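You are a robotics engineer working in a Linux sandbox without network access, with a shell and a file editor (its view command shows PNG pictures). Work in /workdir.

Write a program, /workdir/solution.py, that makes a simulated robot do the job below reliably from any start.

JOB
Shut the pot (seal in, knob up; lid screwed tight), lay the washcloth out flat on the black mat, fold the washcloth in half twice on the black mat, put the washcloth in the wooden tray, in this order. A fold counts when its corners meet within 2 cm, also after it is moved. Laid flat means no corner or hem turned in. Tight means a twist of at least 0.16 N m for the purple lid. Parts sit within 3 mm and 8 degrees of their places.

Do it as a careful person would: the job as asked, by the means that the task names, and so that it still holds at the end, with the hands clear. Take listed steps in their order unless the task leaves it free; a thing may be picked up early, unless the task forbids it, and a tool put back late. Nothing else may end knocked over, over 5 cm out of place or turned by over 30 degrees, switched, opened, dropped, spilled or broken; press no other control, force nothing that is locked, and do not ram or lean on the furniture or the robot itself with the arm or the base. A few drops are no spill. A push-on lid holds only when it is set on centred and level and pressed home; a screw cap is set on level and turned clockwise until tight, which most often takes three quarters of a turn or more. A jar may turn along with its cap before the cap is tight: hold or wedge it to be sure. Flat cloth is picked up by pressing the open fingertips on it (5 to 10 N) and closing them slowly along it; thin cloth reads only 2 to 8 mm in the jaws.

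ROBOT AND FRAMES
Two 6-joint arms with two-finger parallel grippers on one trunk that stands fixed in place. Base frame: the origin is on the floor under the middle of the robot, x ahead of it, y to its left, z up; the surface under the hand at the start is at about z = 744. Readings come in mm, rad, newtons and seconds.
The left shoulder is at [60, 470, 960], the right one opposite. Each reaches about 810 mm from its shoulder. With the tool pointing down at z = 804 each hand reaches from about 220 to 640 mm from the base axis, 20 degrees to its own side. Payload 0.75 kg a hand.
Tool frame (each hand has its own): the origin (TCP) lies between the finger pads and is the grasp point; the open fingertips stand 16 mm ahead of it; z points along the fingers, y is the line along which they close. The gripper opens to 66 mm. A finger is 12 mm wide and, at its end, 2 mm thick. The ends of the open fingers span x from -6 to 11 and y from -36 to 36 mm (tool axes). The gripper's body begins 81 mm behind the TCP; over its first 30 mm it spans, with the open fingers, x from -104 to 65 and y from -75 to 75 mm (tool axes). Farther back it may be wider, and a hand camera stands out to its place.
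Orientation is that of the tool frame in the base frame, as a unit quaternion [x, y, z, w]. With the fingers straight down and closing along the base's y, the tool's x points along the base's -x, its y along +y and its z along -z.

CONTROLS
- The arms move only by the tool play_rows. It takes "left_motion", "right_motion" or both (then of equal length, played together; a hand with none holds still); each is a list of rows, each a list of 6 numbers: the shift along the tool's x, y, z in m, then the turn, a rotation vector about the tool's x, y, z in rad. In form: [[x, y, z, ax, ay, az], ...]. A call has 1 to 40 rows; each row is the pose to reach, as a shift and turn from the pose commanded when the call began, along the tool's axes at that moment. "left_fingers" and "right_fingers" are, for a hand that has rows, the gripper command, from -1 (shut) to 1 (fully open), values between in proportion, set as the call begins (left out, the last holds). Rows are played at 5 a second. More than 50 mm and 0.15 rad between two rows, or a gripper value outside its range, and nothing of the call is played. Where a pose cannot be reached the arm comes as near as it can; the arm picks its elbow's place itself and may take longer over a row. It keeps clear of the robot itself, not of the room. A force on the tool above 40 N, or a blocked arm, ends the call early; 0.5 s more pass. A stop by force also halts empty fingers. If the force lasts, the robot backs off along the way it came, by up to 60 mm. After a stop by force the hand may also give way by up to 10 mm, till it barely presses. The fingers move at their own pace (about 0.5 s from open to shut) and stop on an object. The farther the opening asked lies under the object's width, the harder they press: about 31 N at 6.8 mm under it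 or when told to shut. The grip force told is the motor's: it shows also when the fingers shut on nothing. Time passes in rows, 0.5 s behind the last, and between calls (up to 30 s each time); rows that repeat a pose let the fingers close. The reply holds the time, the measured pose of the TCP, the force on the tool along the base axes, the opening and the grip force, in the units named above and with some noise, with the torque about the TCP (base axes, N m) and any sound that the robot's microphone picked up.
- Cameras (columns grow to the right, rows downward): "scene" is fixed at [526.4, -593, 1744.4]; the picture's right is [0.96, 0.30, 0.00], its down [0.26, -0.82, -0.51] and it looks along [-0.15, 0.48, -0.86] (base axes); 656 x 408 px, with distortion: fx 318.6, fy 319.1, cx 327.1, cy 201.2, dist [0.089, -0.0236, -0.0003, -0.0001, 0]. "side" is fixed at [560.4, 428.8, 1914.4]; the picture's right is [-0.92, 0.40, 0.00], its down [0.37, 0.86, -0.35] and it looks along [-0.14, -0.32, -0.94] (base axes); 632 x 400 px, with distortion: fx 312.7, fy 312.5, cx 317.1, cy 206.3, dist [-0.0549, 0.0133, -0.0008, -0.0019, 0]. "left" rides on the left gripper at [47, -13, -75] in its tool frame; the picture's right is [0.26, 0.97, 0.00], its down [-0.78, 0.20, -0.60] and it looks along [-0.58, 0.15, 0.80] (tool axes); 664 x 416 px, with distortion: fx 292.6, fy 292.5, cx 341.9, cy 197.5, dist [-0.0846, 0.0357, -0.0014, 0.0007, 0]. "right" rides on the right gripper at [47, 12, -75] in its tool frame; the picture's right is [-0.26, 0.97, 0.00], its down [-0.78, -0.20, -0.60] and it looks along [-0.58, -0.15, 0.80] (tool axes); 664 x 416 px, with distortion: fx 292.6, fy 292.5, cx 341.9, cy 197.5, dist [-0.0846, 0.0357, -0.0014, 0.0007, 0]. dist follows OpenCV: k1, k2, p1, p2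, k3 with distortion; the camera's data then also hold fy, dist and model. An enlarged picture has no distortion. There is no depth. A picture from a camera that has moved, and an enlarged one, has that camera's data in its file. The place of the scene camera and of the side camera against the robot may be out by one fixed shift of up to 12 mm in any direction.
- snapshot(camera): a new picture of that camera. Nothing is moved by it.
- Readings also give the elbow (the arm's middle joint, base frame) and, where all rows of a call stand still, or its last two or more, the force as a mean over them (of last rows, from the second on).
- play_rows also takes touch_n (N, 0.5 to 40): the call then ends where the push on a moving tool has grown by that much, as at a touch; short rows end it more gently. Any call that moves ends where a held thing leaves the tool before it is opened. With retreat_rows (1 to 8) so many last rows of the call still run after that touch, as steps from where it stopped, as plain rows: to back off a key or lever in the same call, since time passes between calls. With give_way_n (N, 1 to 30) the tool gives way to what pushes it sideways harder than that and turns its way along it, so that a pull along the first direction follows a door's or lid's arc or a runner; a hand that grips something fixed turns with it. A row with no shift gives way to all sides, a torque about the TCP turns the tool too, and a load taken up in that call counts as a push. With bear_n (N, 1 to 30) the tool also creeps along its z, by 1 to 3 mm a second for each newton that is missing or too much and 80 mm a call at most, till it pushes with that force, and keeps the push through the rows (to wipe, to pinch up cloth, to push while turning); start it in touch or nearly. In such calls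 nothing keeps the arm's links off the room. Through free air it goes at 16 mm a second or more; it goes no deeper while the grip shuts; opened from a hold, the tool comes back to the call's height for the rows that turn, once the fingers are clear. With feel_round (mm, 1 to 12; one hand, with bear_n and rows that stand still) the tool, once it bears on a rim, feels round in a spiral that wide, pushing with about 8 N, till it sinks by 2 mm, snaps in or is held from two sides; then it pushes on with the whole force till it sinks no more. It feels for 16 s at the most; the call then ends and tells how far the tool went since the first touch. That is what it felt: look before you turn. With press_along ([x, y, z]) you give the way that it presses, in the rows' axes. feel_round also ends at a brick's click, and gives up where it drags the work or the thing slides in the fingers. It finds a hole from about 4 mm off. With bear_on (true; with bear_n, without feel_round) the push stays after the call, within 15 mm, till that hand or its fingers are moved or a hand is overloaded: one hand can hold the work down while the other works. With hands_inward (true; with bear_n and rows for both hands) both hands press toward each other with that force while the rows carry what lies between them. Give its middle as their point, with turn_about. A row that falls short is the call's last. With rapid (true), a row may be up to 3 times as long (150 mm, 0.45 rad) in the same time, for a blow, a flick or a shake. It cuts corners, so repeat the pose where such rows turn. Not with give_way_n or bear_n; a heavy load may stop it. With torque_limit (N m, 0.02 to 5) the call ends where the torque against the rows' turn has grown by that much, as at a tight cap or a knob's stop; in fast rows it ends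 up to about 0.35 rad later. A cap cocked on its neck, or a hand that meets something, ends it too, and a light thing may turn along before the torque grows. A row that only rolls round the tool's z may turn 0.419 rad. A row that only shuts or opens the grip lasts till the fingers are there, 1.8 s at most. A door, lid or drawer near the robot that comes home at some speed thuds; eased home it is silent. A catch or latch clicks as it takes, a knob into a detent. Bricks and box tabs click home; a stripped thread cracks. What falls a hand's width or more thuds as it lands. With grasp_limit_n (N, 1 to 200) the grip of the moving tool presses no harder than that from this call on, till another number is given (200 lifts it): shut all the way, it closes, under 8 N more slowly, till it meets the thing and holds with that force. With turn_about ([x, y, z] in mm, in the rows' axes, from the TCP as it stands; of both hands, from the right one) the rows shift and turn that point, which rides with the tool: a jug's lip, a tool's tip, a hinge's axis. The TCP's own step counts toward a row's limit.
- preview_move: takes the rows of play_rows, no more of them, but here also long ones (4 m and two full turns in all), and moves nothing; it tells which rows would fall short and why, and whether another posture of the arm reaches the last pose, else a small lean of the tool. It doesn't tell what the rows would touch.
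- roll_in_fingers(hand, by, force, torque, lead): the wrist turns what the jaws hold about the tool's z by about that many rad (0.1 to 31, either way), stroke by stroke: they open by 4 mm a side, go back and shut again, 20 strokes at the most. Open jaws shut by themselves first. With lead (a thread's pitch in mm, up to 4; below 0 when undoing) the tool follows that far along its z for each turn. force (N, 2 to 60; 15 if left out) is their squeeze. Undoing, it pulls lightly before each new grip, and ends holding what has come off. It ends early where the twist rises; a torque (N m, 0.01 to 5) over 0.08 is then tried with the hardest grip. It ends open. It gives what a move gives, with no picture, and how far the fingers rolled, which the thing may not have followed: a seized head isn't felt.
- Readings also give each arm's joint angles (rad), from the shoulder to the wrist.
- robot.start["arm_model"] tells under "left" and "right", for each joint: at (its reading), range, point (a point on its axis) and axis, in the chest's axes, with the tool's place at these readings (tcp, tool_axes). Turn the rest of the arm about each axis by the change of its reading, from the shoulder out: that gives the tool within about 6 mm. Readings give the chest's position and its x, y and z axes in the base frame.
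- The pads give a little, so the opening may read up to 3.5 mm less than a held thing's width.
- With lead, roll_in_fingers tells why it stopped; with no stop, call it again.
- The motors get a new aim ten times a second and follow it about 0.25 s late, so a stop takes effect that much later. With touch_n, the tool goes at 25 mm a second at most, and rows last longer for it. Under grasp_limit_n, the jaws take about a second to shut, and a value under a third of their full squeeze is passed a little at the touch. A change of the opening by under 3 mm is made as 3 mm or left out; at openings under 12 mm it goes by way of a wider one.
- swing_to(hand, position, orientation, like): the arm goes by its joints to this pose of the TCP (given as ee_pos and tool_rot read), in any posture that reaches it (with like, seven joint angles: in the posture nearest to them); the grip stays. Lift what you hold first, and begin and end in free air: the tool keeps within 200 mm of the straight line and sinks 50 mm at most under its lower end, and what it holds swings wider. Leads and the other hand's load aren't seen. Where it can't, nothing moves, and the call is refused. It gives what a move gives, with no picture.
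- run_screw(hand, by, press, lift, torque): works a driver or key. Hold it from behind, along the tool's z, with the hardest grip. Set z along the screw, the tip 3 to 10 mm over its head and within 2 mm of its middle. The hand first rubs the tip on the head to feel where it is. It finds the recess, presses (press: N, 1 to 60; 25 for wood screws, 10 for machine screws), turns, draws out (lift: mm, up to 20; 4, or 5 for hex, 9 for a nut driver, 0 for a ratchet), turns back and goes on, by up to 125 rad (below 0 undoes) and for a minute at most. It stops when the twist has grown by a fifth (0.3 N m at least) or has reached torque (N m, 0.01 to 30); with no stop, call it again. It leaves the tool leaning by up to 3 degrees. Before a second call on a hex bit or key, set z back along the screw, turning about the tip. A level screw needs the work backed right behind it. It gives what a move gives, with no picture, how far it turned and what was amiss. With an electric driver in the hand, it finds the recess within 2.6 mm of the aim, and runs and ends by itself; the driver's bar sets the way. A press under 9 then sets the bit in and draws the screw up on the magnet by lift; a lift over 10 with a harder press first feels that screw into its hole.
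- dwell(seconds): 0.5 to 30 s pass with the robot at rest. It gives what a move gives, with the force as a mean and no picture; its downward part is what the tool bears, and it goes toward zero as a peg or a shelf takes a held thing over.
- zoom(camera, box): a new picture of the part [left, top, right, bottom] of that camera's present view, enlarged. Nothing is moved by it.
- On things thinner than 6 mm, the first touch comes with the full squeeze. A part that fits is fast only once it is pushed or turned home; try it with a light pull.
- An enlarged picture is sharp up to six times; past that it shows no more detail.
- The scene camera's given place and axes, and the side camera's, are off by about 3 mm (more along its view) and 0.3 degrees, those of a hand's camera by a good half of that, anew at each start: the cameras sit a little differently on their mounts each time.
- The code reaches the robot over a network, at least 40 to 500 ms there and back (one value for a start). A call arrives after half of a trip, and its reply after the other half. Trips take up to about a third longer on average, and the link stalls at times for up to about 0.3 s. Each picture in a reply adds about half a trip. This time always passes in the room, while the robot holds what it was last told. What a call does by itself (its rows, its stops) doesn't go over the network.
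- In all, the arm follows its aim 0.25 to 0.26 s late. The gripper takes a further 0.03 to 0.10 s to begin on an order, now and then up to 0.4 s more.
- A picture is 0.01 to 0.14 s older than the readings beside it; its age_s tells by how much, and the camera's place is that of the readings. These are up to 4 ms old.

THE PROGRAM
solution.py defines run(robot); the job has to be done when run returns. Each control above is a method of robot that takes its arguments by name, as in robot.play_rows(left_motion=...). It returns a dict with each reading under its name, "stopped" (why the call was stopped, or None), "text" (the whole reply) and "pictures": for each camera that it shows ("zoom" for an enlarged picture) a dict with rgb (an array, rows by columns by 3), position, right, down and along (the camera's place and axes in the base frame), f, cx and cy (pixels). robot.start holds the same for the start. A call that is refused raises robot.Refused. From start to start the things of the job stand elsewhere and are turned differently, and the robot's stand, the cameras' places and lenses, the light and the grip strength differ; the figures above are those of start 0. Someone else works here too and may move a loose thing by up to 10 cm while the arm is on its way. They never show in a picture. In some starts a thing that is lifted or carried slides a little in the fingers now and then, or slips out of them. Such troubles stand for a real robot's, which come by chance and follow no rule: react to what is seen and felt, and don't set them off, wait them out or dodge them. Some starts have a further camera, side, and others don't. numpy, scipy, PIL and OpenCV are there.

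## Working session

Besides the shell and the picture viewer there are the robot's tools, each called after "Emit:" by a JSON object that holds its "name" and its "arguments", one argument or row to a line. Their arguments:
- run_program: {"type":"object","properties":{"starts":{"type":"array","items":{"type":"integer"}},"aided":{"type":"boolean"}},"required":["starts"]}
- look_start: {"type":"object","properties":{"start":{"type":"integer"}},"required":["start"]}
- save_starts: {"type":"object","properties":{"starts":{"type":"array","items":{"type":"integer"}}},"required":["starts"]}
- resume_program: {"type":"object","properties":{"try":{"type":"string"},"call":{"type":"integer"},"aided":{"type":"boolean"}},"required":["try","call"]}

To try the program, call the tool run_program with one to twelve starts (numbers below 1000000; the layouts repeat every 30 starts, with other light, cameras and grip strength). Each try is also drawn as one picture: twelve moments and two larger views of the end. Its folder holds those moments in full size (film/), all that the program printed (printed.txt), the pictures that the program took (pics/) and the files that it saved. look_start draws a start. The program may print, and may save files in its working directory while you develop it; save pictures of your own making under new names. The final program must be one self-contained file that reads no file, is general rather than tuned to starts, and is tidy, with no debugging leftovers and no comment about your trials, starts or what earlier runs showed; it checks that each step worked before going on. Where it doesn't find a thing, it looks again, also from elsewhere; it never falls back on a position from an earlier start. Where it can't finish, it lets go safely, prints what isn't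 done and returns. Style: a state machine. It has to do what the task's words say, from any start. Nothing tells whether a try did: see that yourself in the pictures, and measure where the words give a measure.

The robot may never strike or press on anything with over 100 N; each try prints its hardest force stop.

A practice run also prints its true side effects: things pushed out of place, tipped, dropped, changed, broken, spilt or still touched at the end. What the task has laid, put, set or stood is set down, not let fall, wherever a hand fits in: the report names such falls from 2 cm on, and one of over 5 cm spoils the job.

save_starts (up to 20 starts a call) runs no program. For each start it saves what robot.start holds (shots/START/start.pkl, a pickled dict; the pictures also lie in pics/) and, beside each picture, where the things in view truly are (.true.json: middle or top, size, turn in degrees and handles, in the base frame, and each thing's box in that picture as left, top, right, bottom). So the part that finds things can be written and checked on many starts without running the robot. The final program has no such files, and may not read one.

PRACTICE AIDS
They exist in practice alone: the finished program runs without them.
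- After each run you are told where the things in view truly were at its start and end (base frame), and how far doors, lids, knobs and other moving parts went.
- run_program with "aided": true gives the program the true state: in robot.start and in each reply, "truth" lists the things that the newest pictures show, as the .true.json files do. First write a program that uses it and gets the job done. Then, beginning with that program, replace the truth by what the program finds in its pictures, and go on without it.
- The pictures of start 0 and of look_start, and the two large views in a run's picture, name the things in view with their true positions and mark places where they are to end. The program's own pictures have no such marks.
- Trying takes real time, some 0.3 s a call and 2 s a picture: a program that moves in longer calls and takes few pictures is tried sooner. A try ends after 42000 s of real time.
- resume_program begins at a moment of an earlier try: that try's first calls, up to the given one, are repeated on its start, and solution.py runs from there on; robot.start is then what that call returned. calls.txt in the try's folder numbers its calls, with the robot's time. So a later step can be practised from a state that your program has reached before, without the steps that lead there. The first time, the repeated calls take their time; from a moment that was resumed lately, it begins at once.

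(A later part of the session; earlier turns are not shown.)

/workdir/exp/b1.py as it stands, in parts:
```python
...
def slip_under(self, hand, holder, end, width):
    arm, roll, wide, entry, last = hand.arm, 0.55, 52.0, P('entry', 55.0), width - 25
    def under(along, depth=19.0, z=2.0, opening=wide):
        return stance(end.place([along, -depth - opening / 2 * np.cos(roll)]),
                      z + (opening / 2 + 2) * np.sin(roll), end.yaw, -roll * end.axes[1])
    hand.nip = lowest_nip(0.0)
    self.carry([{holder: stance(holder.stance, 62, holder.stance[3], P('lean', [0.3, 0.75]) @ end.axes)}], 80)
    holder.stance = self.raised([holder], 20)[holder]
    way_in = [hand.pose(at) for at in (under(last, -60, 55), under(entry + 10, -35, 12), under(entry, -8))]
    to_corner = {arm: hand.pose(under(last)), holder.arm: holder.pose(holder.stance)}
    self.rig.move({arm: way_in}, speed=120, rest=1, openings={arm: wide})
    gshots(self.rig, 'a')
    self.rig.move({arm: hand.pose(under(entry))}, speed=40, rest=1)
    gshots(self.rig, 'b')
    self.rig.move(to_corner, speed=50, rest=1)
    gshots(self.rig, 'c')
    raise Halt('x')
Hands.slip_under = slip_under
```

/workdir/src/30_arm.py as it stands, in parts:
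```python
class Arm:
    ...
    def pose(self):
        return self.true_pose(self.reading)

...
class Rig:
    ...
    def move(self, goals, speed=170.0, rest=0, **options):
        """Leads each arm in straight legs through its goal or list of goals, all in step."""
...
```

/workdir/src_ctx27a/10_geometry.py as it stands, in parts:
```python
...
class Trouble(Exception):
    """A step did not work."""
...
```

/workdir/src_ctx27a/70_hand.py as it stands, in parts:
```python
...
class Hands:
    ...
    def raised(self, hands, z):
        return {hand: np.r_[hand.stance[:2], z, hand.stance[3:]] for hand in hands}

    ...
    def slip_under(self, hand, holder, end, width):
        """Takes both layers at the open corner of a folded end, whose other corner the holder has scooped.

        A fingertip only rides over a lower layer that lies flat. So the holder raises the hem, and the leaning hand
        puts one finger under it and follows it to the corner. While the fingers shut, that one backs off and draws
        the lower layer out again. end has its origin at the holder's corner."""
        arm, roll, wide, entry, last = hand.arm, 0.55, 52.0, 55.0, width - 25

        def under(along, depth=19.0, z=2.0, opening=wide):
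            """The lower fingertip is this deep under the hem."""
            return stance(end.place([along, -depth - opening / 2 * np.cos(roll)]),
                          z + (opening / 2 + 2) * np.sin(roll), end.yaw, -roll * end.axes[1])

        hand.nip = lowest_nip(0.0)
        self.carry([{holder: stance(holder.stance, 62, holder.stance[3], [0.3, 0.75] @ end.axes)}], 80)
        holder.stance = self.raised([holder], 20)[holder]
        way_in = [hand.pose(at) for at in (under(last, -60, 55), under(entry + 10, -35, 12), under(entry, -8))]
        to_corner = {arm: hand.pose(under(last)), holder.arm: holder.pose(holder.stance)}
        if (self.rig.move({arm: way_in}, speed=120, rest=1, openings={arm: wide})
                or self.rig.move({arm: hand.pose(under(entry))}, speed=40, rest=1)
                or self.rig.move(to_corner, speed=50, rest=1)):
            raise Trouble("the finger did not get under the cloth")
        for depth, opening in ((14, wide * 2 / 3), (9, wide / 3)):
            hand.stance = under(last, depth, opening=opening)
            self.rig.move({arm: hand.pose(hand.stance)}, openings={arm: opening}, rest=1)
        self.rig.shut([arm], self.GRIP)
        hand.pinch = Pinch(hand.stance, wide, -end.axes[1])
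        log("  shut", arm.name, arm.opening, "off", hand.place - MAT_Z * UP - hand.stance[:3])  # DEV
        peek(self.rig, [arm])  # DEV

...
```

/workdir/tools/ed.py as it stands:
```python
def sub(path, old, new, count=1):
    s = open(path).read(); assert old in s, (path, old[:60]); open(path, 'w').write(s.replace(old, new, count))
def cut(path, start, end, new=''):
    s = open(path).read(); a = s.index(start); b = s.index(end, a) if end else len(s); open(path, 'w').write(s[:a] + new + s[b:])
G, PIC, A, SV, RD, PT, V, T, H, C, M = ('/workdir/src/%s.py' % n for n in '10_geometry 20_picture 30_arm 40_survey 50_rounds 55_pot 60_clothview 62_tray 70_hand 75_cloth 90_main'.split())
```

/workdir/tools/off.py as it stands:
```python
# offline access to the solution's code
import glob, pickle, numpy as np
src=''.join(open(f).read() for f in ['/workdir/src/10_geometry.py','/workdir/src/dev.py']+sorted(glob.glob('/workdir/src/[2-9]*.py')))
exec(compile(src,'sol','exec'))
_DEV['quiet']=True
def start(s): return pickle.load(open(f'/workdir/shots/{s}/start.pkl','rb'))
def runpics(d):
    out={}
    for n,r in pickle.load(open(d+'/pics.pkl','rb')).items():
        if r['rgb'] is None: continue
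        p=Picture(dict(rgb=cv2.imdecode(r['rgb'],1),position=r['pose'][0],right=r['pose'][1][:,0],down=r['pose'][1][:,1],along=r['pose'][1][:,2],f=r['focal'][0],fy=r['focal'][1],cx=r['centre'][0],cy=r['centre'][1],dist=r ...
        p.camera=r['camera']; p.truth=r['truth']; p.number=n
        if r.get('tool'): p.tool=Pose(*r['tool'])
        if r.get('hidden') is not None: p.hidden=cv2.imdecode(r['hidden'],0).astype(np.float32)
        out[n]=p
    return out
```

View /workdir/runs/244_start222/d263_b.jpg

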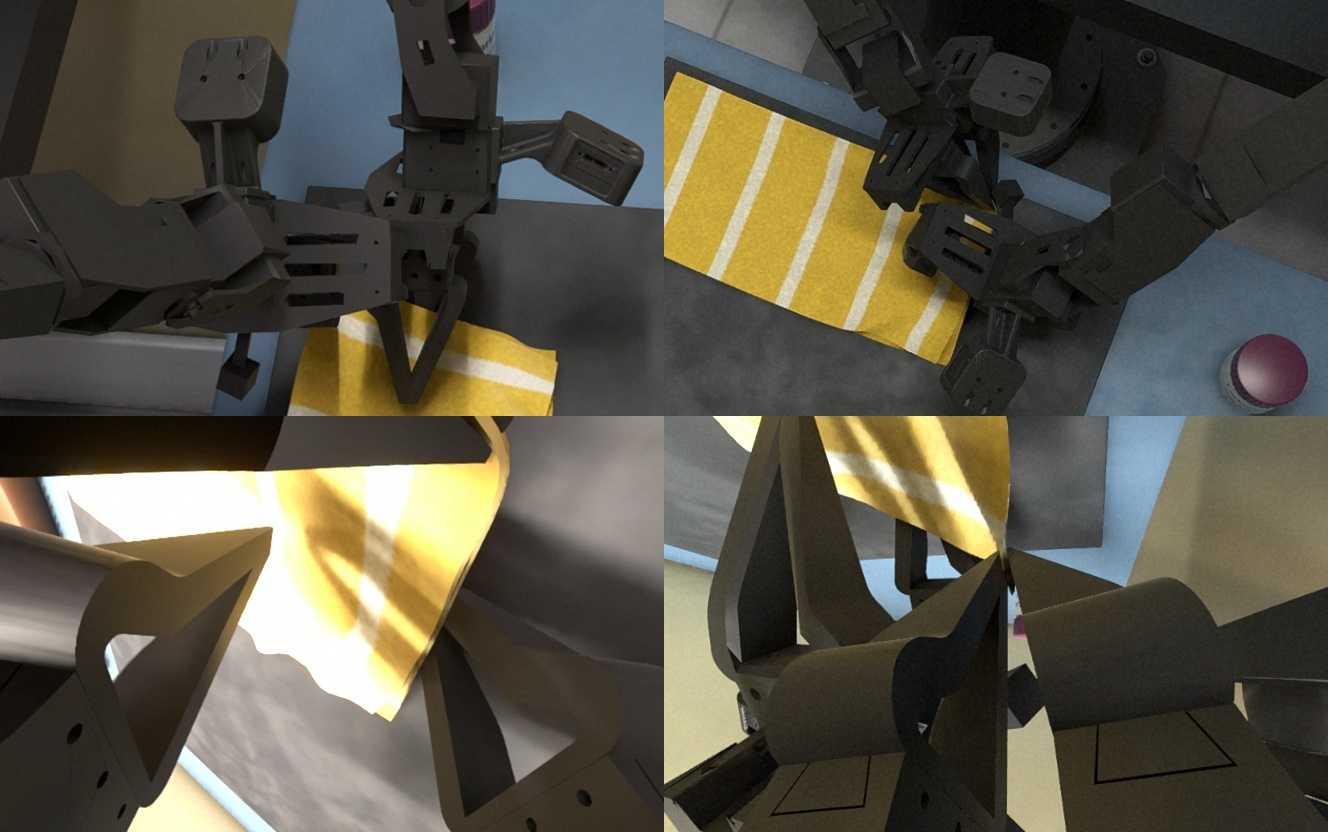

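```bash
cd /workdir && cp -r src src_ctx28 && PYTHONPATH=tools python3 - <<'E'
from ed import *
sub(H, '''arm, roll, wide, entry, last = hand.arm, 0.55, 52.0, 55.0, width - 25''', '''arm, roll, wide, entry, last = hand.arm, 0.55, 52.0, 59.0, width - 25''')
sub(H, '''        holder.stance = self.raised([holder], 20)[holder]
        way_in = [hand.pose(at) for at in (under(last, -60, 55), under(entry + 10, -35, 12), under(entry, -8))]
        to_corner = {arm: hand.pose(under(last)), holder.arm: holder.pose(holder.stance)}
        if (self.rig.move({arm: way_in}, speed=120, rest=1, openings={arm: wide})
                or self.rig.move({arm: hand.pose(under(entry))}, speed=40, rest=1)
                or self.rig.move(to_corner, speed=50, rest=1)):
            raise Trouble("the finger did not get under the cloth")
''', '''        way_in = [hand.pose(at) for at in (under(last, -60, 55), under(entry + 10, -35, 12), under(entry, -8))]
        to_corner = {arm: [hand.pose(under(along)) for along in (entry + 26, last)],
                     holder.arm: [holder.pose(self.raised([holder], z)[holder]) for z in (60, 20)]}
        if (self.rig.move({arm: way_in}, speed=120, rest=1, openings={arm: wide})
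                or self.rig.move({arm: hand.pose(under(entry))}, speed=40, rest=1)
                or self.rig.move(to_corner, speed=50, rest=1)):
            self.rig.move({arm: [hand.pose(under(last, -35, 12)), way_in[0]]}, speed=80)
            raise Trouble("the finger did not get under the cloth")
        holder.stance = self.raised([holder], 20)[holder]
''')
E
./mk 'peek=1,checkpoints=1,keep=0,halt_at=("stow",),halt_trouble=("fold_twice",)'
grep -n "stopped" runs/243_start233/log.txt | cut -c1-300; sed -n 1,30p runs/243_start233/log.txt | cut -c1-220; sed -n 28,36p runs/243_start233/calls.txt | cut -c1-250
```

```text
21:[32 43s]    stopped: stopped in row 9 (left hand): the force on the tool passed its limit at 60 N (the readings are from after the stop); the commanded pose is now the measured one
22:[32 43s]    told: {'stopped in row 9 (left hand)': 'the force on the tool passed its limit at 60 N (the readings are from after the stop); the commanded pose is now the measured one'}
111:[117 178s]    stopped: stopped in row 28 (left hand): the torque grew by the amount asked; the commanded pose is now the measured one
112:[117 178s]    told: {'stopped in row 28 (left hand)': 'the torque grew by the amount asked; the commanded pose is now the measured one'}
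147:[154 256s]    stopped: stopped in row 4 (right hand): the held thing left the tool; the commanded pose is now the measured one
148:[154 256s]    told: {'stopped in row 4 (right hand)': 'the held thing left the tool; the commanded pose is now the measured one'}
151:[154 256s] TROUBLE stretch the cloth slipped or the hand was stopped
277:[310 559s]    stopped: stopped in row 17 (left hand): the held thing left the tool; the commanded pose is now the measured one
278:[310 559s]    told: {'stopped in row 17 (left hand)': 'the held thing left the tool; the commanded pose is now the measured one'}
281:[310 559s] TROUBLE lay the cloth slipped or the hand was stopped
[0 0s] STATE survey 1
[0 0s] mat [443.9  99.8] 0.07 off [ 3.9 -0.2  0. ]
[18 18s] calibrate left 580 580 0.19 [ 0.7  0.1 -1.1 -2.6  0.1 -2.4 -0.4  0.2 -0. ] [-2.7  4.9 -5.1  2.4  0.8] [ 0.1 -0.2  0. ] [-0.5 -0.2 -0.5]
[18 18s] calibrate right 522 522 0.12 [ 0.5  0.4 -0.6 -1.3 -0.1  0.1 -0.1 -0.1 -0. ] [-1.9 -5.3 -0.4  3.6  1.9] [ 0.  -0.1 -0. ] [2.5 1.1 0.7]
[20 22s] walls [309. 642.]
[20 22s] STATE look_into_pot 1
[20 22s]   T  pot [316.0, 413.0, 766.0] yaw -118.0 tilt 0 [740.0, 792.0]
[20 22s]   T seal [238.0, 442.0, 746.0] yaw -86.0 tilt 0 [740.0, 752.0]
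[20 22s]   T  lid [277.0, 526.0, 750.0] yaw -117.0 tilt 0 [740.0, 761.0]
[22 24s] spot pot [318.6 412.8 740. ]
[22 24s] grip yaw -12.45 tilt 0.0 cost 0.2
[24 27s] measure pot [307.1 411.3 740. ] 0.04 0.0
[26 30s] spot pot None
[28 34s] spot pot [319.6 476.3 740. ]
[28 34s] grip yaw -21.51 tilt 0.0 cost 1.79
[30 38s] measure pot [319.7 479.3 741. ] 0.65 1.0
[30 38s] STATE insert_seal 1
[31 39s] checkpoint 031_insert_seal
[31 39s] spot seal [323.1 468.3 740. ]
[31 39s] grip yaw -0.35 tilt 0.0 cost 1.87
[32 43s]    stopped: stopped in row 9 (left hand): the force on the tool passed its limit at 60 N (the readings are from after the stop); the commanded pose is now the measured one
[32 43s]    told: {'stopped in row 9 (left hand)': 'the force on the tool passed its limit at 60 N (the readings are from after the stop); the commanded pose is now the measured one'}
[33 43s] measure seal [328.4 481.  740.5] 0.23 0.07
[33 43s] spot seal [239.1 443.8 740. ]
[33 43s] grip yaw -8.29 tilt -0.15 cost 0.0
[35 47s] measure seal [244.5 444.6 739.5] 0.82 0.96
[37 50s]    settle [-0.4  0.7 -0.6] [ 0.3  0.  -0.4]
[38 51s]    shut 11.5
[40 54s] measure seal [350.1 407.2 812.3] 0.43 0.39
[40 54s] held [ 0.3  1.  21.1] [-0.1  0.5 21.5]
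28 33.9 s snapshot
29 37.7 s play_rows
30 37.8 s zoom
31 39.1 s dwell
32 42.9 s play_rows
33 43.1 s zoom
34 46.7 s play_rows
35 46.8 s zoom
36 48.6 s play_rows
```

Emit:
{"name": "resume_program", "arguments": {
  "try": "243_start222",
  "call": 236,
  "aided": true
}}

```text
start 222: the program ran to its end; ended at 566 s after 55 calls; force stops 0; side effects: none; picture: runs/245_start222/film.png
truly, at the start (base frame, mm): body butter pot middle [391.0, 278.0, 766.0], turned 90.0 degrees; white seal middle [386.0, 436.0, 746.0], turned -82.0 degrees; purple lid middle [470.0, 508.0, 750.0], turned -61.0 degrees; washcloth middle [575.0, 325.0, 755.0], its own corners [[622.0, 330.0, 745.0], [620.0, 247.0, 741.0], [535.0, 310.0, 741.0], [547.0, 486.0, 742.0]], 36% lying open; black mat top [540.0, 0.0, 744.0], turned -90.0 degrees; cloth tray top [584.0, -380.0, 746.0], turned -85.0 degrees
truly, at the end (base frame, mm): body butter pot middle [401.0, 330.0, 766.0], turned 77.0 degrees; purple lid middle [401.0, 330.0, 793.0], turned 152.0 degrees; washcloth middle [436.0, -7.0, 749.0], its own corners [[487.0, 78.0, 746.0], [473.0, 87.0, 746.0], [483.0, 76.0, 749.0], [487.0, 75.0, 749.0]], 27% lying open; black mat top [540.0, 0.0, 744.0], turned -90.0 degrees; cloth tray top [584.0, -380.0, 746.0], turned -85.0 degrees
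```

```bash
cd /workdir && cat src/55_pot.py
```

```text
class PotWork:
    """Finds, carries and fits the pot's parts with the left hand."""

    TRAVEL_Z = TABLE_Z + 105
    # Where to look, from the mat's middle.
    SEARCH = ((-110, 330), (-200, 290), (-110, 520), (-110, 140), (90, 330), (90, 520), (90, 140),
              (-200, 420), (-110, -40))
    # From the TCP to where the camera sees the pot past a held part.
    ASIDE = np.array([28.0, 72.0, 0.0])
    KNOB_WIDTH, KNOB_HEIGHT, STRADDLE, RIM_WIDTH = 12.4, 12.0, 26.0, 44.0
    LID_WIDTH, LID_DEPTH, THREAD_PITCH = 55.0, 5.0, 4.0
    SPREAD, TIGHT, FIRM_PRESS, HARD_PRESS = 38.0, 0.2, 22.0, 32.5
    # The pot is to stand this far from the walls, and at most this much nearer to the robot than the mat's middle.
    ROOM_TO_TURN, NEAREST = 110.0, 205.0

    def __init__(self, rig, mat):
        self.rig, self.mat, self.arm = rig, mat, rig.left
        self.overviews = []
        self.pot = None
        self.taken_from = None

    def travel(self, pose, opening=None):
        """Up, across above everything on the table, and down to pose."""
        high = [end.shifted(max(0.0, self.TRAVEL_Z - end.tip[2]) * UP) for end in (self.arm.pose, pose)]
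        return self.rig.move({self.arm: [high[0], halfway(self.arm, *high), high[1], pose]}, rest=2,
                             openings=None if opening is None else {self.arm: opening})

    def search(self):
        """Pictures of the table: first those at hand, then new ones."""
        yield from self.overviews[::-1][:3]
        for place in self.SEARCH:
            self.rig.move({self.arm: [lifted(self.arm, 860), watch_pose(self.arm, self.mat.place(place), 400)]},
                          speed=200, rest=2, openings={self.arm: FULL_OPENING})
            self.overviews.append(self.rig.look(self.arm.name))
            yield self.overviews[-1]

    def sightings(self, part):
        """Places where the part seems to stand: first the clear ones, then the faint ones."""
        plan, tried = Plan(self.mat.place([30, 280]), [300, 380], 2), []
        for least in (0.45, 0.3, 0.2):
            for picture in self.search() if least == 0.45 else self.overviews[-len(self.SEARCH):]:
                foot = part.spot(picture, plan, least, tried)
                log("spot", part.name, foot)  # DEV
                if foot is not None:
                    tried.append(foot)
                    yield foot, picture

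    def grip_axes(self, part, foot, picture=None):
        """Axes that keep the hand clear of the walls, and the fingers of what the picture shows; None if none do."""
        around = np.array([[x, side * (part.radius + y), 0.0]
                           for x in (-12, 0, 12) for y in range(6, 46, 4) for side in (-1, 1)])
        for tilt in (0.0, -0.15, -0.3, -0.45):
            choices = []
            for change in np.arange(-2.4, 2.41, 0.1):
                yaw, cost = self.arm.azimuth(foot) + change, 0.3 * abs(change)
                if picture is not None:
                    colour = picture.sample(picture.project(foot + around @ tool_axes(yaw).T)[None])
                    cost += 4 * (~(is_table(colour) | (colour[..., 2] < -0.3) & ~is_purple(colour))).mean()
                if self.arm.reaches(Pose.with_tip(foot, tool_axes(yaw, tilt))):
                    choices.append((cost, yaw))
            if choices:
                log("grip yaw", np.degrees(min(choices)[1]), "tilt", tilt, "cost", min(choices)[0])  # DEV
                return tool_axes(min(choices)[1], tilt)
        return None

    def measure(self, part, foot, **options):
        self.close_up = self.rig.look_at(self.arm.name, part.box(foot, 14))
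        return part.measure(self.close_up, foot, **options)

    def hover(self, part, known=None):
        """Brings the open hand over the part, trying a known place first; returns the part's exact place."""
        for foot, picture in chain([] if known is None else [(known, None)], self.sightings(part)):
            above = foot + (part.height + 30) * UP
            if length(self.arm.pose.tip - above) > 12 or self.arm.opening < FULL_OPENING - 5:
                axes = self.grip_axes(part, foot, picture)
                if axes is None:
                    continue
                self.travel(Pose.with_tip(above, axes), FULL_OPENING)
            foot = self.measure(part, at_height(foot, TABLE_Z), rise=2.0)
            if foot is not None:
                return foot
        raise Trouble(f"the {part.name} was not found within reach")

    def grasp(self, foot, axes, clear_height, grip_height, width):
        """Shuts the fingers on a round thing at grip_height over its foot; returns the foot in the tool frame."""
        arm, rig = self.arm, self.rig
        grip = Pose.with_tip(foot + grip_height * UP, axes)
        above = grip.shifted((clear_height - grip_height + 6) * UP)
        rig.move({arm: [halfway(arm, arm.pose, above.shifted(20 * UP)), above.shifted(20 * UP), above]},
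                 speed=100, rest=2, openings={arm: width + 18})
        if rig.settle(arm, grip, 2.0, speed=50) or arm.pose.p[2] - grip.p[2] > 4:
            raise Trouble("the fingers came down on something")
        rig.shut([arm])
        log("   shut", arm.opening)  # DEV
        if abs(arm.opening + 1.5 - width) > 4:
            raise Trouble("the fingers did not close on the part")
        return arm.pose.R.T @ (foot - arm.pose.p)

    def pick(self, part, grip_height, width):
        held = self.grasp(self.hover(part), self.arm.pose.R, part.height, grip_height, width)
        self.taken_from = self.arm.pose
        return held

    def let_go(self, opening=FULL_OPENING):
        self.rig.ease([self.arm])
        self.rig.still([self.arm], 2, {self.arm: opening})
        self.rig.move({self.arm: self.arm.pose.shifted(42 * UP)}, speed=80, rest=1)
        self.taken_from = None

    def put_back(self):
        """Sets a part that is still in the fingers down where it was taken."""
        if self.taken_from is not None and self.arm.opening > 6:
            self.travel(self.taken_from.shifted(25 * UP))
            self.rig.move({self.arm: self.taken_from}, speed=30, rest=1, touching=True)
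        self.let_go(min(FULL_OPENING, self.arm.opening + 12))

    def bring(self, part, held):
        """Carries the held part to just over the pot; returns the pose in which its foot is level with the rim."""
        arm, rig = self.arm, self.rig
        start = arm.pose.R
        for change in sorted(np.arange(-2.4, 2.41, 0.1), key=abs):
            axes = turn((arm.azimuth(self.pot) + change - bearing(-start[:, 0])) * UP) @ start
            over = Pose(self.pot + (POT.height + 22) * UP - axes @ held, axes)
            aside = over.shifted(-at_height(axes @ self.ASIDE, 0.0))
            if arm.reaches(over.shifted(-40 * UP)) and arm.reaches(aside):
                break
        else:
            raise Trouble("the pot is out of reach")
        if self.travel(aside):
            raise Trouble(f"the {part.name} did not get to the pot")
        foot = self.measure(part, arm.pose.p + arm.pose.R @ held, reach=6.0, rise=6.0, held=True)
        if foot is None:
            raise Trouble(f"the {part.name} does not sit in the fingers")
        log("held", held, arm.pose.R.T @ (foot - arm.pose.p))  # DEV
        held = arm.pose.R.T @ (foot - arm.pose.p)
        pot = self.measure(POT, self.pot)
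        if pot is None:
            raise Trouble("the pot has moved")
        self.pot = pot
        level = Pose(pot + POT.height * UP - axes @ held, axes)
        rig.move({arm: [level.shifted(22 * UP), level.shifted(8 * UP)]}, speed=80, rest=2)
        if rig.settle(arm, level.shifted(3 * UP), speed=40):
            raise Trouble(f"the {part.name} did not get to the pot")
        return level

    def find_open_pot(self):
        """Looks into the pot; True if the seal is not in it."""
        self.find_pot(POT)
        return POT.coloured(self.close_up, self.pot, is_butter) > POT.coloured(self.close_up, self.pot, is_white)

    def insert_seal(self):
        level = self.bring(SEAL, self.pick(SEAL, 4.5, self.KNOB_WIDTH))
        self.rig.press(self.arm, level, self.FIRM_PRESS)
        self.let_go(24)

    def turned_axes(self, quarters):
        """The hand's axes over the pot, so many quarter turns from the arm's own heading if there is room."""
        rim = self.pot + POT.height * UP
        choices = [tool_axes(self.arm.azimuth(rim) + wrap((quarters + k) * np.pi / 2)) for k in (0, 2, 1, 3)]
        return next((axes for axes in choices if self.arm.reaches(Pose.with_tip(rim, axes))), self.arm.pose.R)

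    def centre_seal(self, quarters):
        """Takes a seal that lies askew on the rim by its knob, from straight over the pot, and presses it in.

        The fingers centre it along the line on which they close."""
        foot, axes = self.pot + (POT.height - 2) * UP, self.turned_axes(quarters)
        self.grasp(foot, axes, self.KNOB_HEIGHT + 2, 6.0, self.KNOB_WIDTH)
        self.rig.settle(self.arm, Pose.with_tip(foot + 12 * UP, axes), speed=30)
        self.rig.press(self.arm, Pose.with_tip(foot + 8 * UP, axes), self.FIRM_PRESS)
        self.let_go(24)

    def press_seal(self, quarters):
        """Feels for the rim, then presses the seal on both sides of its knob; returns how far under the rim it lies."""
        arm, rig, axes = self.arm, self.rig, self.turned_axes(quarters)
        rim = Pose(self.pot + POT.height * UP - axes @ lowest_nip(0.0), axes)
        above = rim.shifted(20 * UP)
        rig.move({arm: [halfway(arm, arm.pose, above), above]}, speed=80, rest=2, openings={arm: self.RIM_WIDTH})
        if rig.settle(arm, rim.shifted(6 * UP), speed=40) or rig.press(arm, rim, 14):
            return 0.0
        rim = rim.shifted((arm.pose.p[2] - rim.p[2]) * UP)
        rig.ease([arm])
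        rig.move({arm: rim.shifted(6 * UP)}, speed=40)
        rig.settle(arm, rim.shifted(5 * UP), speed=40, openings={arm: self.STRADDLE})
        rig.press(arm, rim.shifted(-2 * UP), self.HARD_PRESS)
        depth = rim.p[2] - arm.pose.p[2]
        log("knob rise", -depth, "rim", rim.tip[2] - 792)  # DEV
        self.let_go(self.STRADDLE)
        return depth

    def find_pot(self, part):
        """Brings the hand over the pot; first shifts it from the table's edge and from whatever leaves no room."""
        self.pot = self.hover(part, self.pot)
        nearest = [max(self.mat.centre[0] - self.NEAREST, self.arm.shoulder[0] + self.arm.TRUNK_ROOM + 30), -np.inf]
        shift = at_height(np.clip(self.pot[:2], nearest, self.arm.walls - self.ROOM_TO_TURN) - self.pot[:2], 0.0)
        if length(shift) > 12:
            self.grasp(self.pot, self.arm.pose.R, part.height + 8, 28.0, self.LID_WIDTH - 1)
            start = self.arm.pose
            self.rig.move({self.arm: [start.shifted(4 * UP), start.shifted(shift + 4 * UP), start.shifted(shift)]},
                          speed=50, rest=2)
            self.let_go()
            self.pot = self.hover(part, self.pot + shift)

    def set_lid_on(self):
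        level = self.bring(LID, self.pick(LID, 6.0, self.LID_WIDTH))
        seat = level.shifted(-self.LID_DEPTH * UP)
        self.rig.press(self.arm, seat, 10)
        log("lid rise", self.arm.pose.p[2] - seat.p[2])  # DEV
        if self.arm.pose.p[2] - seat.p[2] > 2.8:
            raise Trouble("the lid did not go over the neck")
        self.let_go()

    def free_rolls(self, tip):
        """The longest run of angles from the arm's own heading, clockwise, at which the hand has room."""
        runs = [[]]
        for change in np.arange(2.4, -2.41, -0.12):
            if self.arm.reaches(Pose.with_tip(tip, tool_axes(self.arm.azimuth(tip) + change))):
                runs[-1].append(change)
            else:
                runs.append([])
        if max(map(len, runs)) < 5:
            raise Trouble("there is no room to turn the lid")
        return max(runs, key=len)

    def turn_lid(self):
        """One clockwise stroke with the spread fingertips on the lid, pressing so that the pot stays.

        Returns how far it turned and whether the lid came tight."""
        arm, rig = self.arm, self.rig
        self.find_pot(CAPPED_POT)
        top = self.pot + CAPPED_POT.height * UP
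        rolls = self.free_rolls(top)
        touch = Pose.with_tip(top, tool_axes(arm.azimuth(top) + rolls[0]))
        above = touch.shifted(25 * UP)
        rig.move({arm: [halfway(arm, arm.pose, above), above]}, openings={arm: self.SPREAD})
        rig.settle(arm, touch.shifted(6 * UP), 1.5, speed=50)
        if rig.press(arm, touch, self.HARD_PRESS):
            raise Trouble("the fingertips did not come to bear on the lid")
        pushed, first = arm.aim, arm.roll(arm.pose)
        path = [Pose(pushed.p - self.THREAD_PITCH * angle / (2 * np.pi) * UP, pushed.R @ turn(angle * UP))
                for angle in rolls[0] - np.array(rolls[1:])]
        z0 = arm.pose.tip[2]  # DEV
        stopped = rig.play({arm: path}, touching=True, torque_limit=self.TIGHT)
        turned = first - arm.roll(arm.pose)
        log("stroke", np.degrees(turned), arm.force, arm.moment * 100, z0, arm.pose.tip - self.pot)  # DEV
        self.pot = at_height(arm.pose.tip, TABLE_Z)
        self.let_go(self.SPREAD)
        return turned, "torque" in (stopped or "")
```

```bash
cd /workdir && cat src/50_rounds.py; grep REL runs/245_start222/log.txt | cut -c1-200; grep -h "TAIL" runs/245_start222/log.txt | cut -c1-200
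```

```text
def edge_field(picture, blur):
    """Each edge's direction as a doubled angle, of length 1 along the edge's ridge."""
    colour = cv2.GaussianBlur(picture.colour, (0, 0), blur)
    gx, gy = (cv2.Sobel(colour, -1, *order) / 8 for order in ((1, 0), (0, 1)))
    strength = cv2.dilate((gx * gx + gy * gy).sum(axis=2), disc(1.5 * blur + 1)) + (0.02 / (blur + 0.8)) ** 2
    return np.dstack([(gx * gx - gy * gy).sum(axis=2), (2 * gx * gy).sum(axis=2)]) / strength[..., None]


class Round:
    """A round thing, known by the colour of its face and by level circles (radius, height over its foot)."""

    RING = at_height(heading(np.linspace(0, 2 * np.pi, 60, endpoint=False)).T, 0.0)

    def __init__(self, name, circles, face_height, has_colour):
        self.name, self.circles, self.face_height, self.has_colour = name, circles, face_height, has_colour
        self.radius, self.height = circles[0]

    def box(self, foot, margin):
        return np.concatenate([foot + self.RING * (self.radius + margin) + z * UP for z in (0, self.height)])

    def fit(self, picture, foot, reach, step, rise=0.0):
        """The foot within reach, and within rise in height, at which the circles lie best on edges; and how well."""
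        sight = foot + self.height * UP - picture.pose.p
        field = edge_field(picture, max(0.6, 0.8 * step * picture.focal[0] / length(sight)))
        shifts = np.arange(-reach, reach + 0.01, step)
        x, y, z = np.meshgrid(shifts, shifts, np.arange(-rise, rise + 0.01, 2 * step))
        feet = foot + np.column_stack([x.ravel(), y.ravel(), 0 * z.ravel()]) + z.reshape(-1, 1) * sight / sight[2]
        score = -0.01 * np.abs(z.ravel())
        for radius, height in self.circles:
            circle = radius * self.RING + height * UP
            pixels = picture.project(foot + circle)
            nx, ny = across(unit(np.roll(pixels, 1, axis=0) - np.roll(pixels, -1, axis=0))).T
            found = np.nan_to_num(picture.sample(picture.project(feet[:, None] + circle), field))
            agreement = found[..., 0] * (nx * nx - ny * ny) + found[..., 1] * 2 * nx * ny
            score += agreement.mean(axis=1) / len(self.circles)
        return feet[np.argmax(score)], float(score.max())

    def coloured(self, picture, foot, has_colour=None):
        """The share of the face that has the thing's colour, or another."""
        face = foot + self.face_height * UP + np.array([9, 12, 15])[:, None, None] * self.RING
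        return float((has_colour or self.has_colour)(picture.sample(picture.project(face))).mean())

    def measure(self, picture, foot, reach=14.0, rise=0.0, held=False):
        """The foot's exact place in a close picture; None if the thing is not near there."""
        foot = self.fit(picture, foot, reach, 1.0, rise)[0]
        foot, score = self.fit(picture, foot, 1.5, 0.25, 2.0)
        log("measure", self.name, foot, round(score, 2), round(self.coloured(picture, foot), 2))  # DEV
        dump_round(self, picture, foot)  # DEV
        if held:
            return foot if score > 0.22 else None
        return foot if score > 0.4 and score + self.coloured(picture, foot) > 0.9 else None

    def spot(self, picture, plan, least, elsewhere):
        """The foot's place in a picture from afar, but for those ruled out; None if nothing fits at least so well."""
        face = self.has_colour(plan.draw(picture, TABLE_Z + self.face_height)).astype(np.float32)
        inner, outer = (cv2.blur(face, (int(size / plan.step),) * 2) for size in (28, 90))
        likeness = inner - outer
        best, best_score = None, least
        for _ in range(16):
            cell = np.unravel_index(np.argmax(likeness), likeness.shape)
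            if likeness[cell] < 0.25:
                break
            likeness[np.linalg.norm(plan.xy - plan.xy[cell], axis=2) < 35] = 0
            foot = self.fit(picture, at_height(plan.xy[cell], TABLE_Z), 15.0, 1.5)[0]
            foot, score = self.fit(picture, foot, 1.5, 0.5)
            _DEV.setdefault('spots', []).append((foot, score, self.coloured(picture, foot)))  # DEV
            if (score > best_score and self.coloured(picture, foot) > 0.6
                    and all(length(foot - place) > 25 for place in elsewhere)):
                best, best_score = foot, score
        return best


def is_white(colour):
    return (np.abs(colour[..., 0] + 0.42) < 0.21) & (np.abs(colour[..., 1]) < 0.12) & (colour[..., 2] > -0.75)


def is_purple(colour):
    return colour[..., 1] < -0.17


def is_butter(colour):
    return (np.abs(colour[..., 0] + 0.9) < 0.27) & (np.abs(colour[..., 1] - 0.08) < 0.12)


SEAL = Round("seal", ((20.6, 2.0),), 2.0, is_white)
LID = Round("lid", ((26.9, 21.0),), 21.0, is_purple)
POT = Round("pot", ((24.3, 52.0), (21.0, 50.5)), 43.0, lambda colour: is_white(colour) | is_butter(colour))
CAPPED_POT = Round("capped pot", ((26.9, 66.0),), 66.0, is_purple)


[238 477s] REL start BR [493,-194,2] TR-BR [-2,-1,-1] BL [494,100,3] TL-BL [-2,4,-1]
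[244 491s] REL staggered BR [493,-194,2] TR-BR [-2,-1,-1] BL [500,77,1] TL-BL [-8,27,1]
[262 523s] REL pinched BR [492,-183,2] TR-BR [-2,-2,-1] BL [496,105,13] TL-BL [-1,1,-2]
[264 529s] REL hang BR [472,147,10] TR-BR [-3,-4,-3] BL [471,169,303] TL-BL [-1,0,-2]
[268 537s] REL tail BR [489,88,2] TR-BR [-10,6,0] BL [519,-19,105] TL-BL [0,0,-3]
[279 548s] REL placed BR [489,88,2] TR-BR [-10,6,0] BL [487,78,19] TL-BL [-1,0,-2] BL-BR [-2,-10,17] ALL 24.7 xy 17.9
[289 562s] REL fold2 BR [489,88,2] TR-BR [-14,9,0] BL [489,85,5] TL-BL [-4,1,0] BL-BR [0,-3,3] ALL 18.7 xy 18.4
[269 537s] TAIL not seen
[273 540s] TAIL not seen
[277 544s] TAIL off plan [-9.3 18.3] turn [0.4 1.1] notch [-11.5   6.7] at [482.9  89.4]
```

```bash
cd /workdir && cat tools/ft3.py; cat tools/llib.py; cat tools/ft1.py; cat tools/f2.py; ls -la viz/*.pkl
```

```text
exec(open("/workdir/tools/off.py").read())
S=pickle.load(open('/workdir/viz/fs.pkl','rb')); R=[]
for s in S:
    O=s['outline']; n=len(O)
    for k in range(4):
        i=s['index'][k]; al=lambda d:O[(i+np.round(np.asarray(d)/2).astype(int))%n]
        f={}
        for nm,(a,b) in dict(A=(44,131),B=(44,200),C=(36,100),D=(44,260)).items():
            lines=[fit_line(al(w*np.arange(a,b,2))) for w in (1,-1)]
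            ideal=crossing(*lines[0][:2],*lines[1][:2]); inw=unit(lines[0][1]+lines[1][1])
            f['g'+nm]=((O-ideal)@inw).min()
            if nm=='B': I,W=ideal,inw
        t=s['c'][np.argmin(np.linalg.norm(s['c'][:,:2]-I,axis=1))]
        inside=cv2.pointPolygonTest(O.astype(np.float32),tuple(map(float,t[:2])),True)
        def prof(P):
            q=P[np.linalg.norm(P-I,axis=1)<60]-I
            return q@W,q@across(W)
        u,v=prof(O)
        for dd in (5,8,12): f['w%d'%dd]=np.ptp(v[u<u.min()+dd])-2*dd
        f['mid']=np.median(u[np.abs(v)<8])-4
        pw={5:[],8:[],12:[]}; ex=[]; tips=[]
        for P,cl in s['parts']:
            d=np.linalg.norm(P-I,axis=1)
            if d.min()<30 and cl[d<max(20,d.min()+8)].all():
                u,v=prof(P); ex.append(u.min()); tips.append([u.min(),v[u<u.min()+2].mean()])
                for dd in pw: pw[dd].append(np.ptp(v[u<u.min()+dd])-2*dd)
        for dd in pw:
            f['pmin%d'%dd]=min(pw[dd],default=0); f['pmean%d'%dd]=np.mean(pw[dd] or [0]); f['pmax%d'%dd]=max(pw[dd],default=0)
        f['emin']=min(ex,default=0); f['emean']=np.mean(ex or [0]); f['eptp']=np.ptp(ex or [0]); f['gap']=s['gaps'][k]; f['blunt']=s['blunt'][k]
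        f['vptp']=np.ptp(np.array(tips or [[0,0]])[:,1])
        R.append(dict(name=s['name'],k=k,next=s['next'],state=s['state'],f=f,t=t,ideal=I,inw=W,inside=inside,u=(t[:2]-I)@W,n=len(ex)))
pickle.dump(R,open('/workdir/viz/ft.pkl','wb'))
for r in R: r['cls']='tuck' if r['inside']>4.5 and r['t'][2]<=4 else 'over' if r['inside']>4.5 else 'high' if r['t'][2]>=15 else 'good' if r['t'][2]<=10 and r['inside']<3 else 'mid'
from collections import Counter; print(Counter(r['cls'] for r in R))
for r in R: f=r['f']; f['c1']=f['gB']+.5*f['pmin8']; f['c2']=f['mid']+.5*f['pmean8']; f['c3']=f['gA']+.5*f['pmean5']; f['c4']=f['emean']+.5*f['pmean8']; f['c5']=f['gB']+.5*f['w8']
for nm in R[0]['f']:
    g=np.array([r['f'][nm] for r in R if r['cls']=='good']); line=nm.ljust(8)
    for pc in (97,99):
        th=np.percentile(g,pc); line+=' | th %5.1f '%th+' '.join('%s %3.0f%%'%(c,100*np.mean([r['f'][nm]>th for r in R if r['cls']==c])) for c in ('tuck','over','high','mid'))
    print(line)
import sys
if len(sys.argv)>1:
  for r in sorted(R,key=lambda r:(r['cls'],-r['f']['c5'])):
    f=r['f']
    if (r['cls'] in('tuck','over','high') and f['c5']<24) or (r['cls']=='good' and f['c5']>14): print(r['cls'],(r['name']+':%d'%r['k']).ljust(15),r['next'][:5].ljust(5),'u %3.0f z %2.0f ins %3.0f |'%(r['u'],r['t'][2],r['inside']),' '.join('%s %2.0f'%(k,f[k]) for k in ('c5','gB','w8','pmean12','blunt','eptp')))
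exec(open("/workdir/tools/off.py").read())
log=lambda *a:None
_DEV['nodump']=True
def pic(r):
    p=Picture(dict(rgb=cv2.imread(r['file'])[...,::-1],position=r['pose'][0],right=r['pose'][1][:,0],down=r['pose'][1][:,1],along=r['pose'][1][:,2],f=r['focal'][0],fy=r['focal'][1],cx=r['centre'][0],cy=r['centre'][1],dist=r['distortion']),r['table_colour'])
    p.camera=r['camera']; return p
LK=pickle.load(open('/workdir/viz/looks.pkl','rb'))
def spread(c): return np.linalg.norm(c[:,None]-c,axis=2).max()
def patch(p,centre,half,step,z=CLOTH_Z): return np.ascontiguousarray(np.nan_to_num(Plan(centre,half,step).draw(p,z,p.rgb.astype(np.float32))).astype(np.uint8)[...,::-1])
import os,gzip
_rigs={}
def pics_of(o):
    d=os.path.dirname(os.path.dirname(o['ps'][0]['file']))
    if d not in _rigs:
        _rigs.clear(); f=sorted(glob.glob(d+'/ck_*.pkl'),key=os.path.getsize)
        try: _rigs[d]=restore(f[0])[0].rig
        except Exception as e: _rigs[d]=None
    rig=_rigs[d]; ps=[pic(r) for r in o['ps']]
    if rig is None: return None
    for a in rig.arms: a.reading=rest_pose(a); a.opening=66
    for r in o['ps']:
        if r['camera']!='scene': getattr(rig,r['camera']).reading=Pose(*r['reading'])
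    for p in ps: rig.mark_hidden(p.camera,p)
    return ps
exec(open("/workdir/tools/llib.py").read())
out=[]
for o in LK:
    if o['state'] not in('lay','groom') or o['open']<.88 or len(o['ps'])<3: continue
    ps=pics_of(o)
    if ps is None: continue
    v=ClothView(Plan(o['mid'],210,1.5),ps); s=Sheet(v)
    if not (s.measures(296,296,36,15,20) and s.share>.9 and abs(s.turn)<.3): continue
    out.append(dict(name=o['name'],next=o['next'],state=o['state'],c=o['c'],turn=s.turn,sides=s.sides,share=s.share,places=s.places,gaps=s.gaps,blunt=list(s.bluntness.values()),score=[c.score for c in s.corners],index=[c.index for c in s.corners],outline=v.outline,clear=v.clear,parts=[(p.outline,p.clear) for p in v.parts],eyes=np.array([p.pose.p for p in ps])))
pickle.dump(out,open('/workdir/viz/fs.pkl','wb')); print(len(out))
import glob,re,sys,pickle,numpy as np
num=lambda s: np.array([float(x) for x in s.split()])
F=lambda v:','.join('%3.0f'%x for x in v)
A=np.array([[np.cos(.25),np.sin(.25),0],[-np.sin(.25),np.cos(.25),0],[0,0,1]])
def parse(l): return {k:np.array(eval(x),float) for k,x in re.findall(r' (BR|BL|TR-BR|TL-BL|BL-BR) (\[[^]]*\])',l)}
R={}
for r in pickle.load(open('/workdir/viz/ft.pkl','rb')): R.setdefault(r['name'],[]).append(r)
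out=[]
for r in sys.argv[1:]:
  for f in sorted(glob.glob('runs/%s_*/log.txt'%r)):
    L=open(f).read().split('\n'); nm=f[5:-8].replace('start','')
    for i,l in enumerate(L):
        m=re.search(r'\[(\d+) .*sheet ',l)
        if m: last=m[1]
        if 'REL flat' in l: fl=parse(l); rs=R.get(nm+'@'+last); notch=np.zeros(2)
        if 'notch' in l: notch=num(re.search(r'notch \[(.*?)\]',l)[1])
        if 'REL fold2' in l and 'ALL' in l:
            v=parse(l); a=float(re.search(r'ALL (\S+)',l)[1]); nx=next((x for x in L[i+1:] if 'TROUBLE' in x or 'REL stowed' in x),'')
            nx=(re.search(r'ALL (\S+)',nx) or [0,'rej'])[1]
            out.append((a,' '.join((nm.ljust(8),last.rjust(4),'%4.1f'%a,nx.rjust(4),'| TR',F(A@v['TR-BR']),'TL',F(A@(v['BL-BR']+v['TL-BL'])),'BL',F(A@v['BL-BR']),'| flatz %2d'%fl['BL'][2],'notch %2.0f'%np.linalg.norm(notch),'c5',F([x['f']['gB']+x['f']['w8']/2 for x in rs]) if rs else '','ept',F([x['f']['eptp'] for x in rs][:1]) if rs else ''))))
for _,l in sorted(out): print(l)
-rw-r--r-- 1 agent agent   548672 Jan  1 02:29 viz/cal0.pkl
-rw-r--r-- 1 agent agent   565776 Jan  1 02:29 viz/cal14.pkl
-rw-r--r-- 1 agent agent   625466 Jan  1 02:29 viz/cal3.pkl
-rw-r--r-- 1 agent agent   529200 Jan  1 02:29 viz/cal8.pkl
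-rw-r--r-- 1 agent agent 10045958 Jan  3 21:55 viz/fs.pkl
-rw-r--r-- 1 agent agent   771294 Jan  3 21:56 viz/ft.pkl
-rw-r--r-- 1 agent agent  2758716 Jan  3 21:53 viz/looks.pkl
-rw-r--r-- 1 agent agent 11171290 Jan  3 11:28 viz/t.pkl
```

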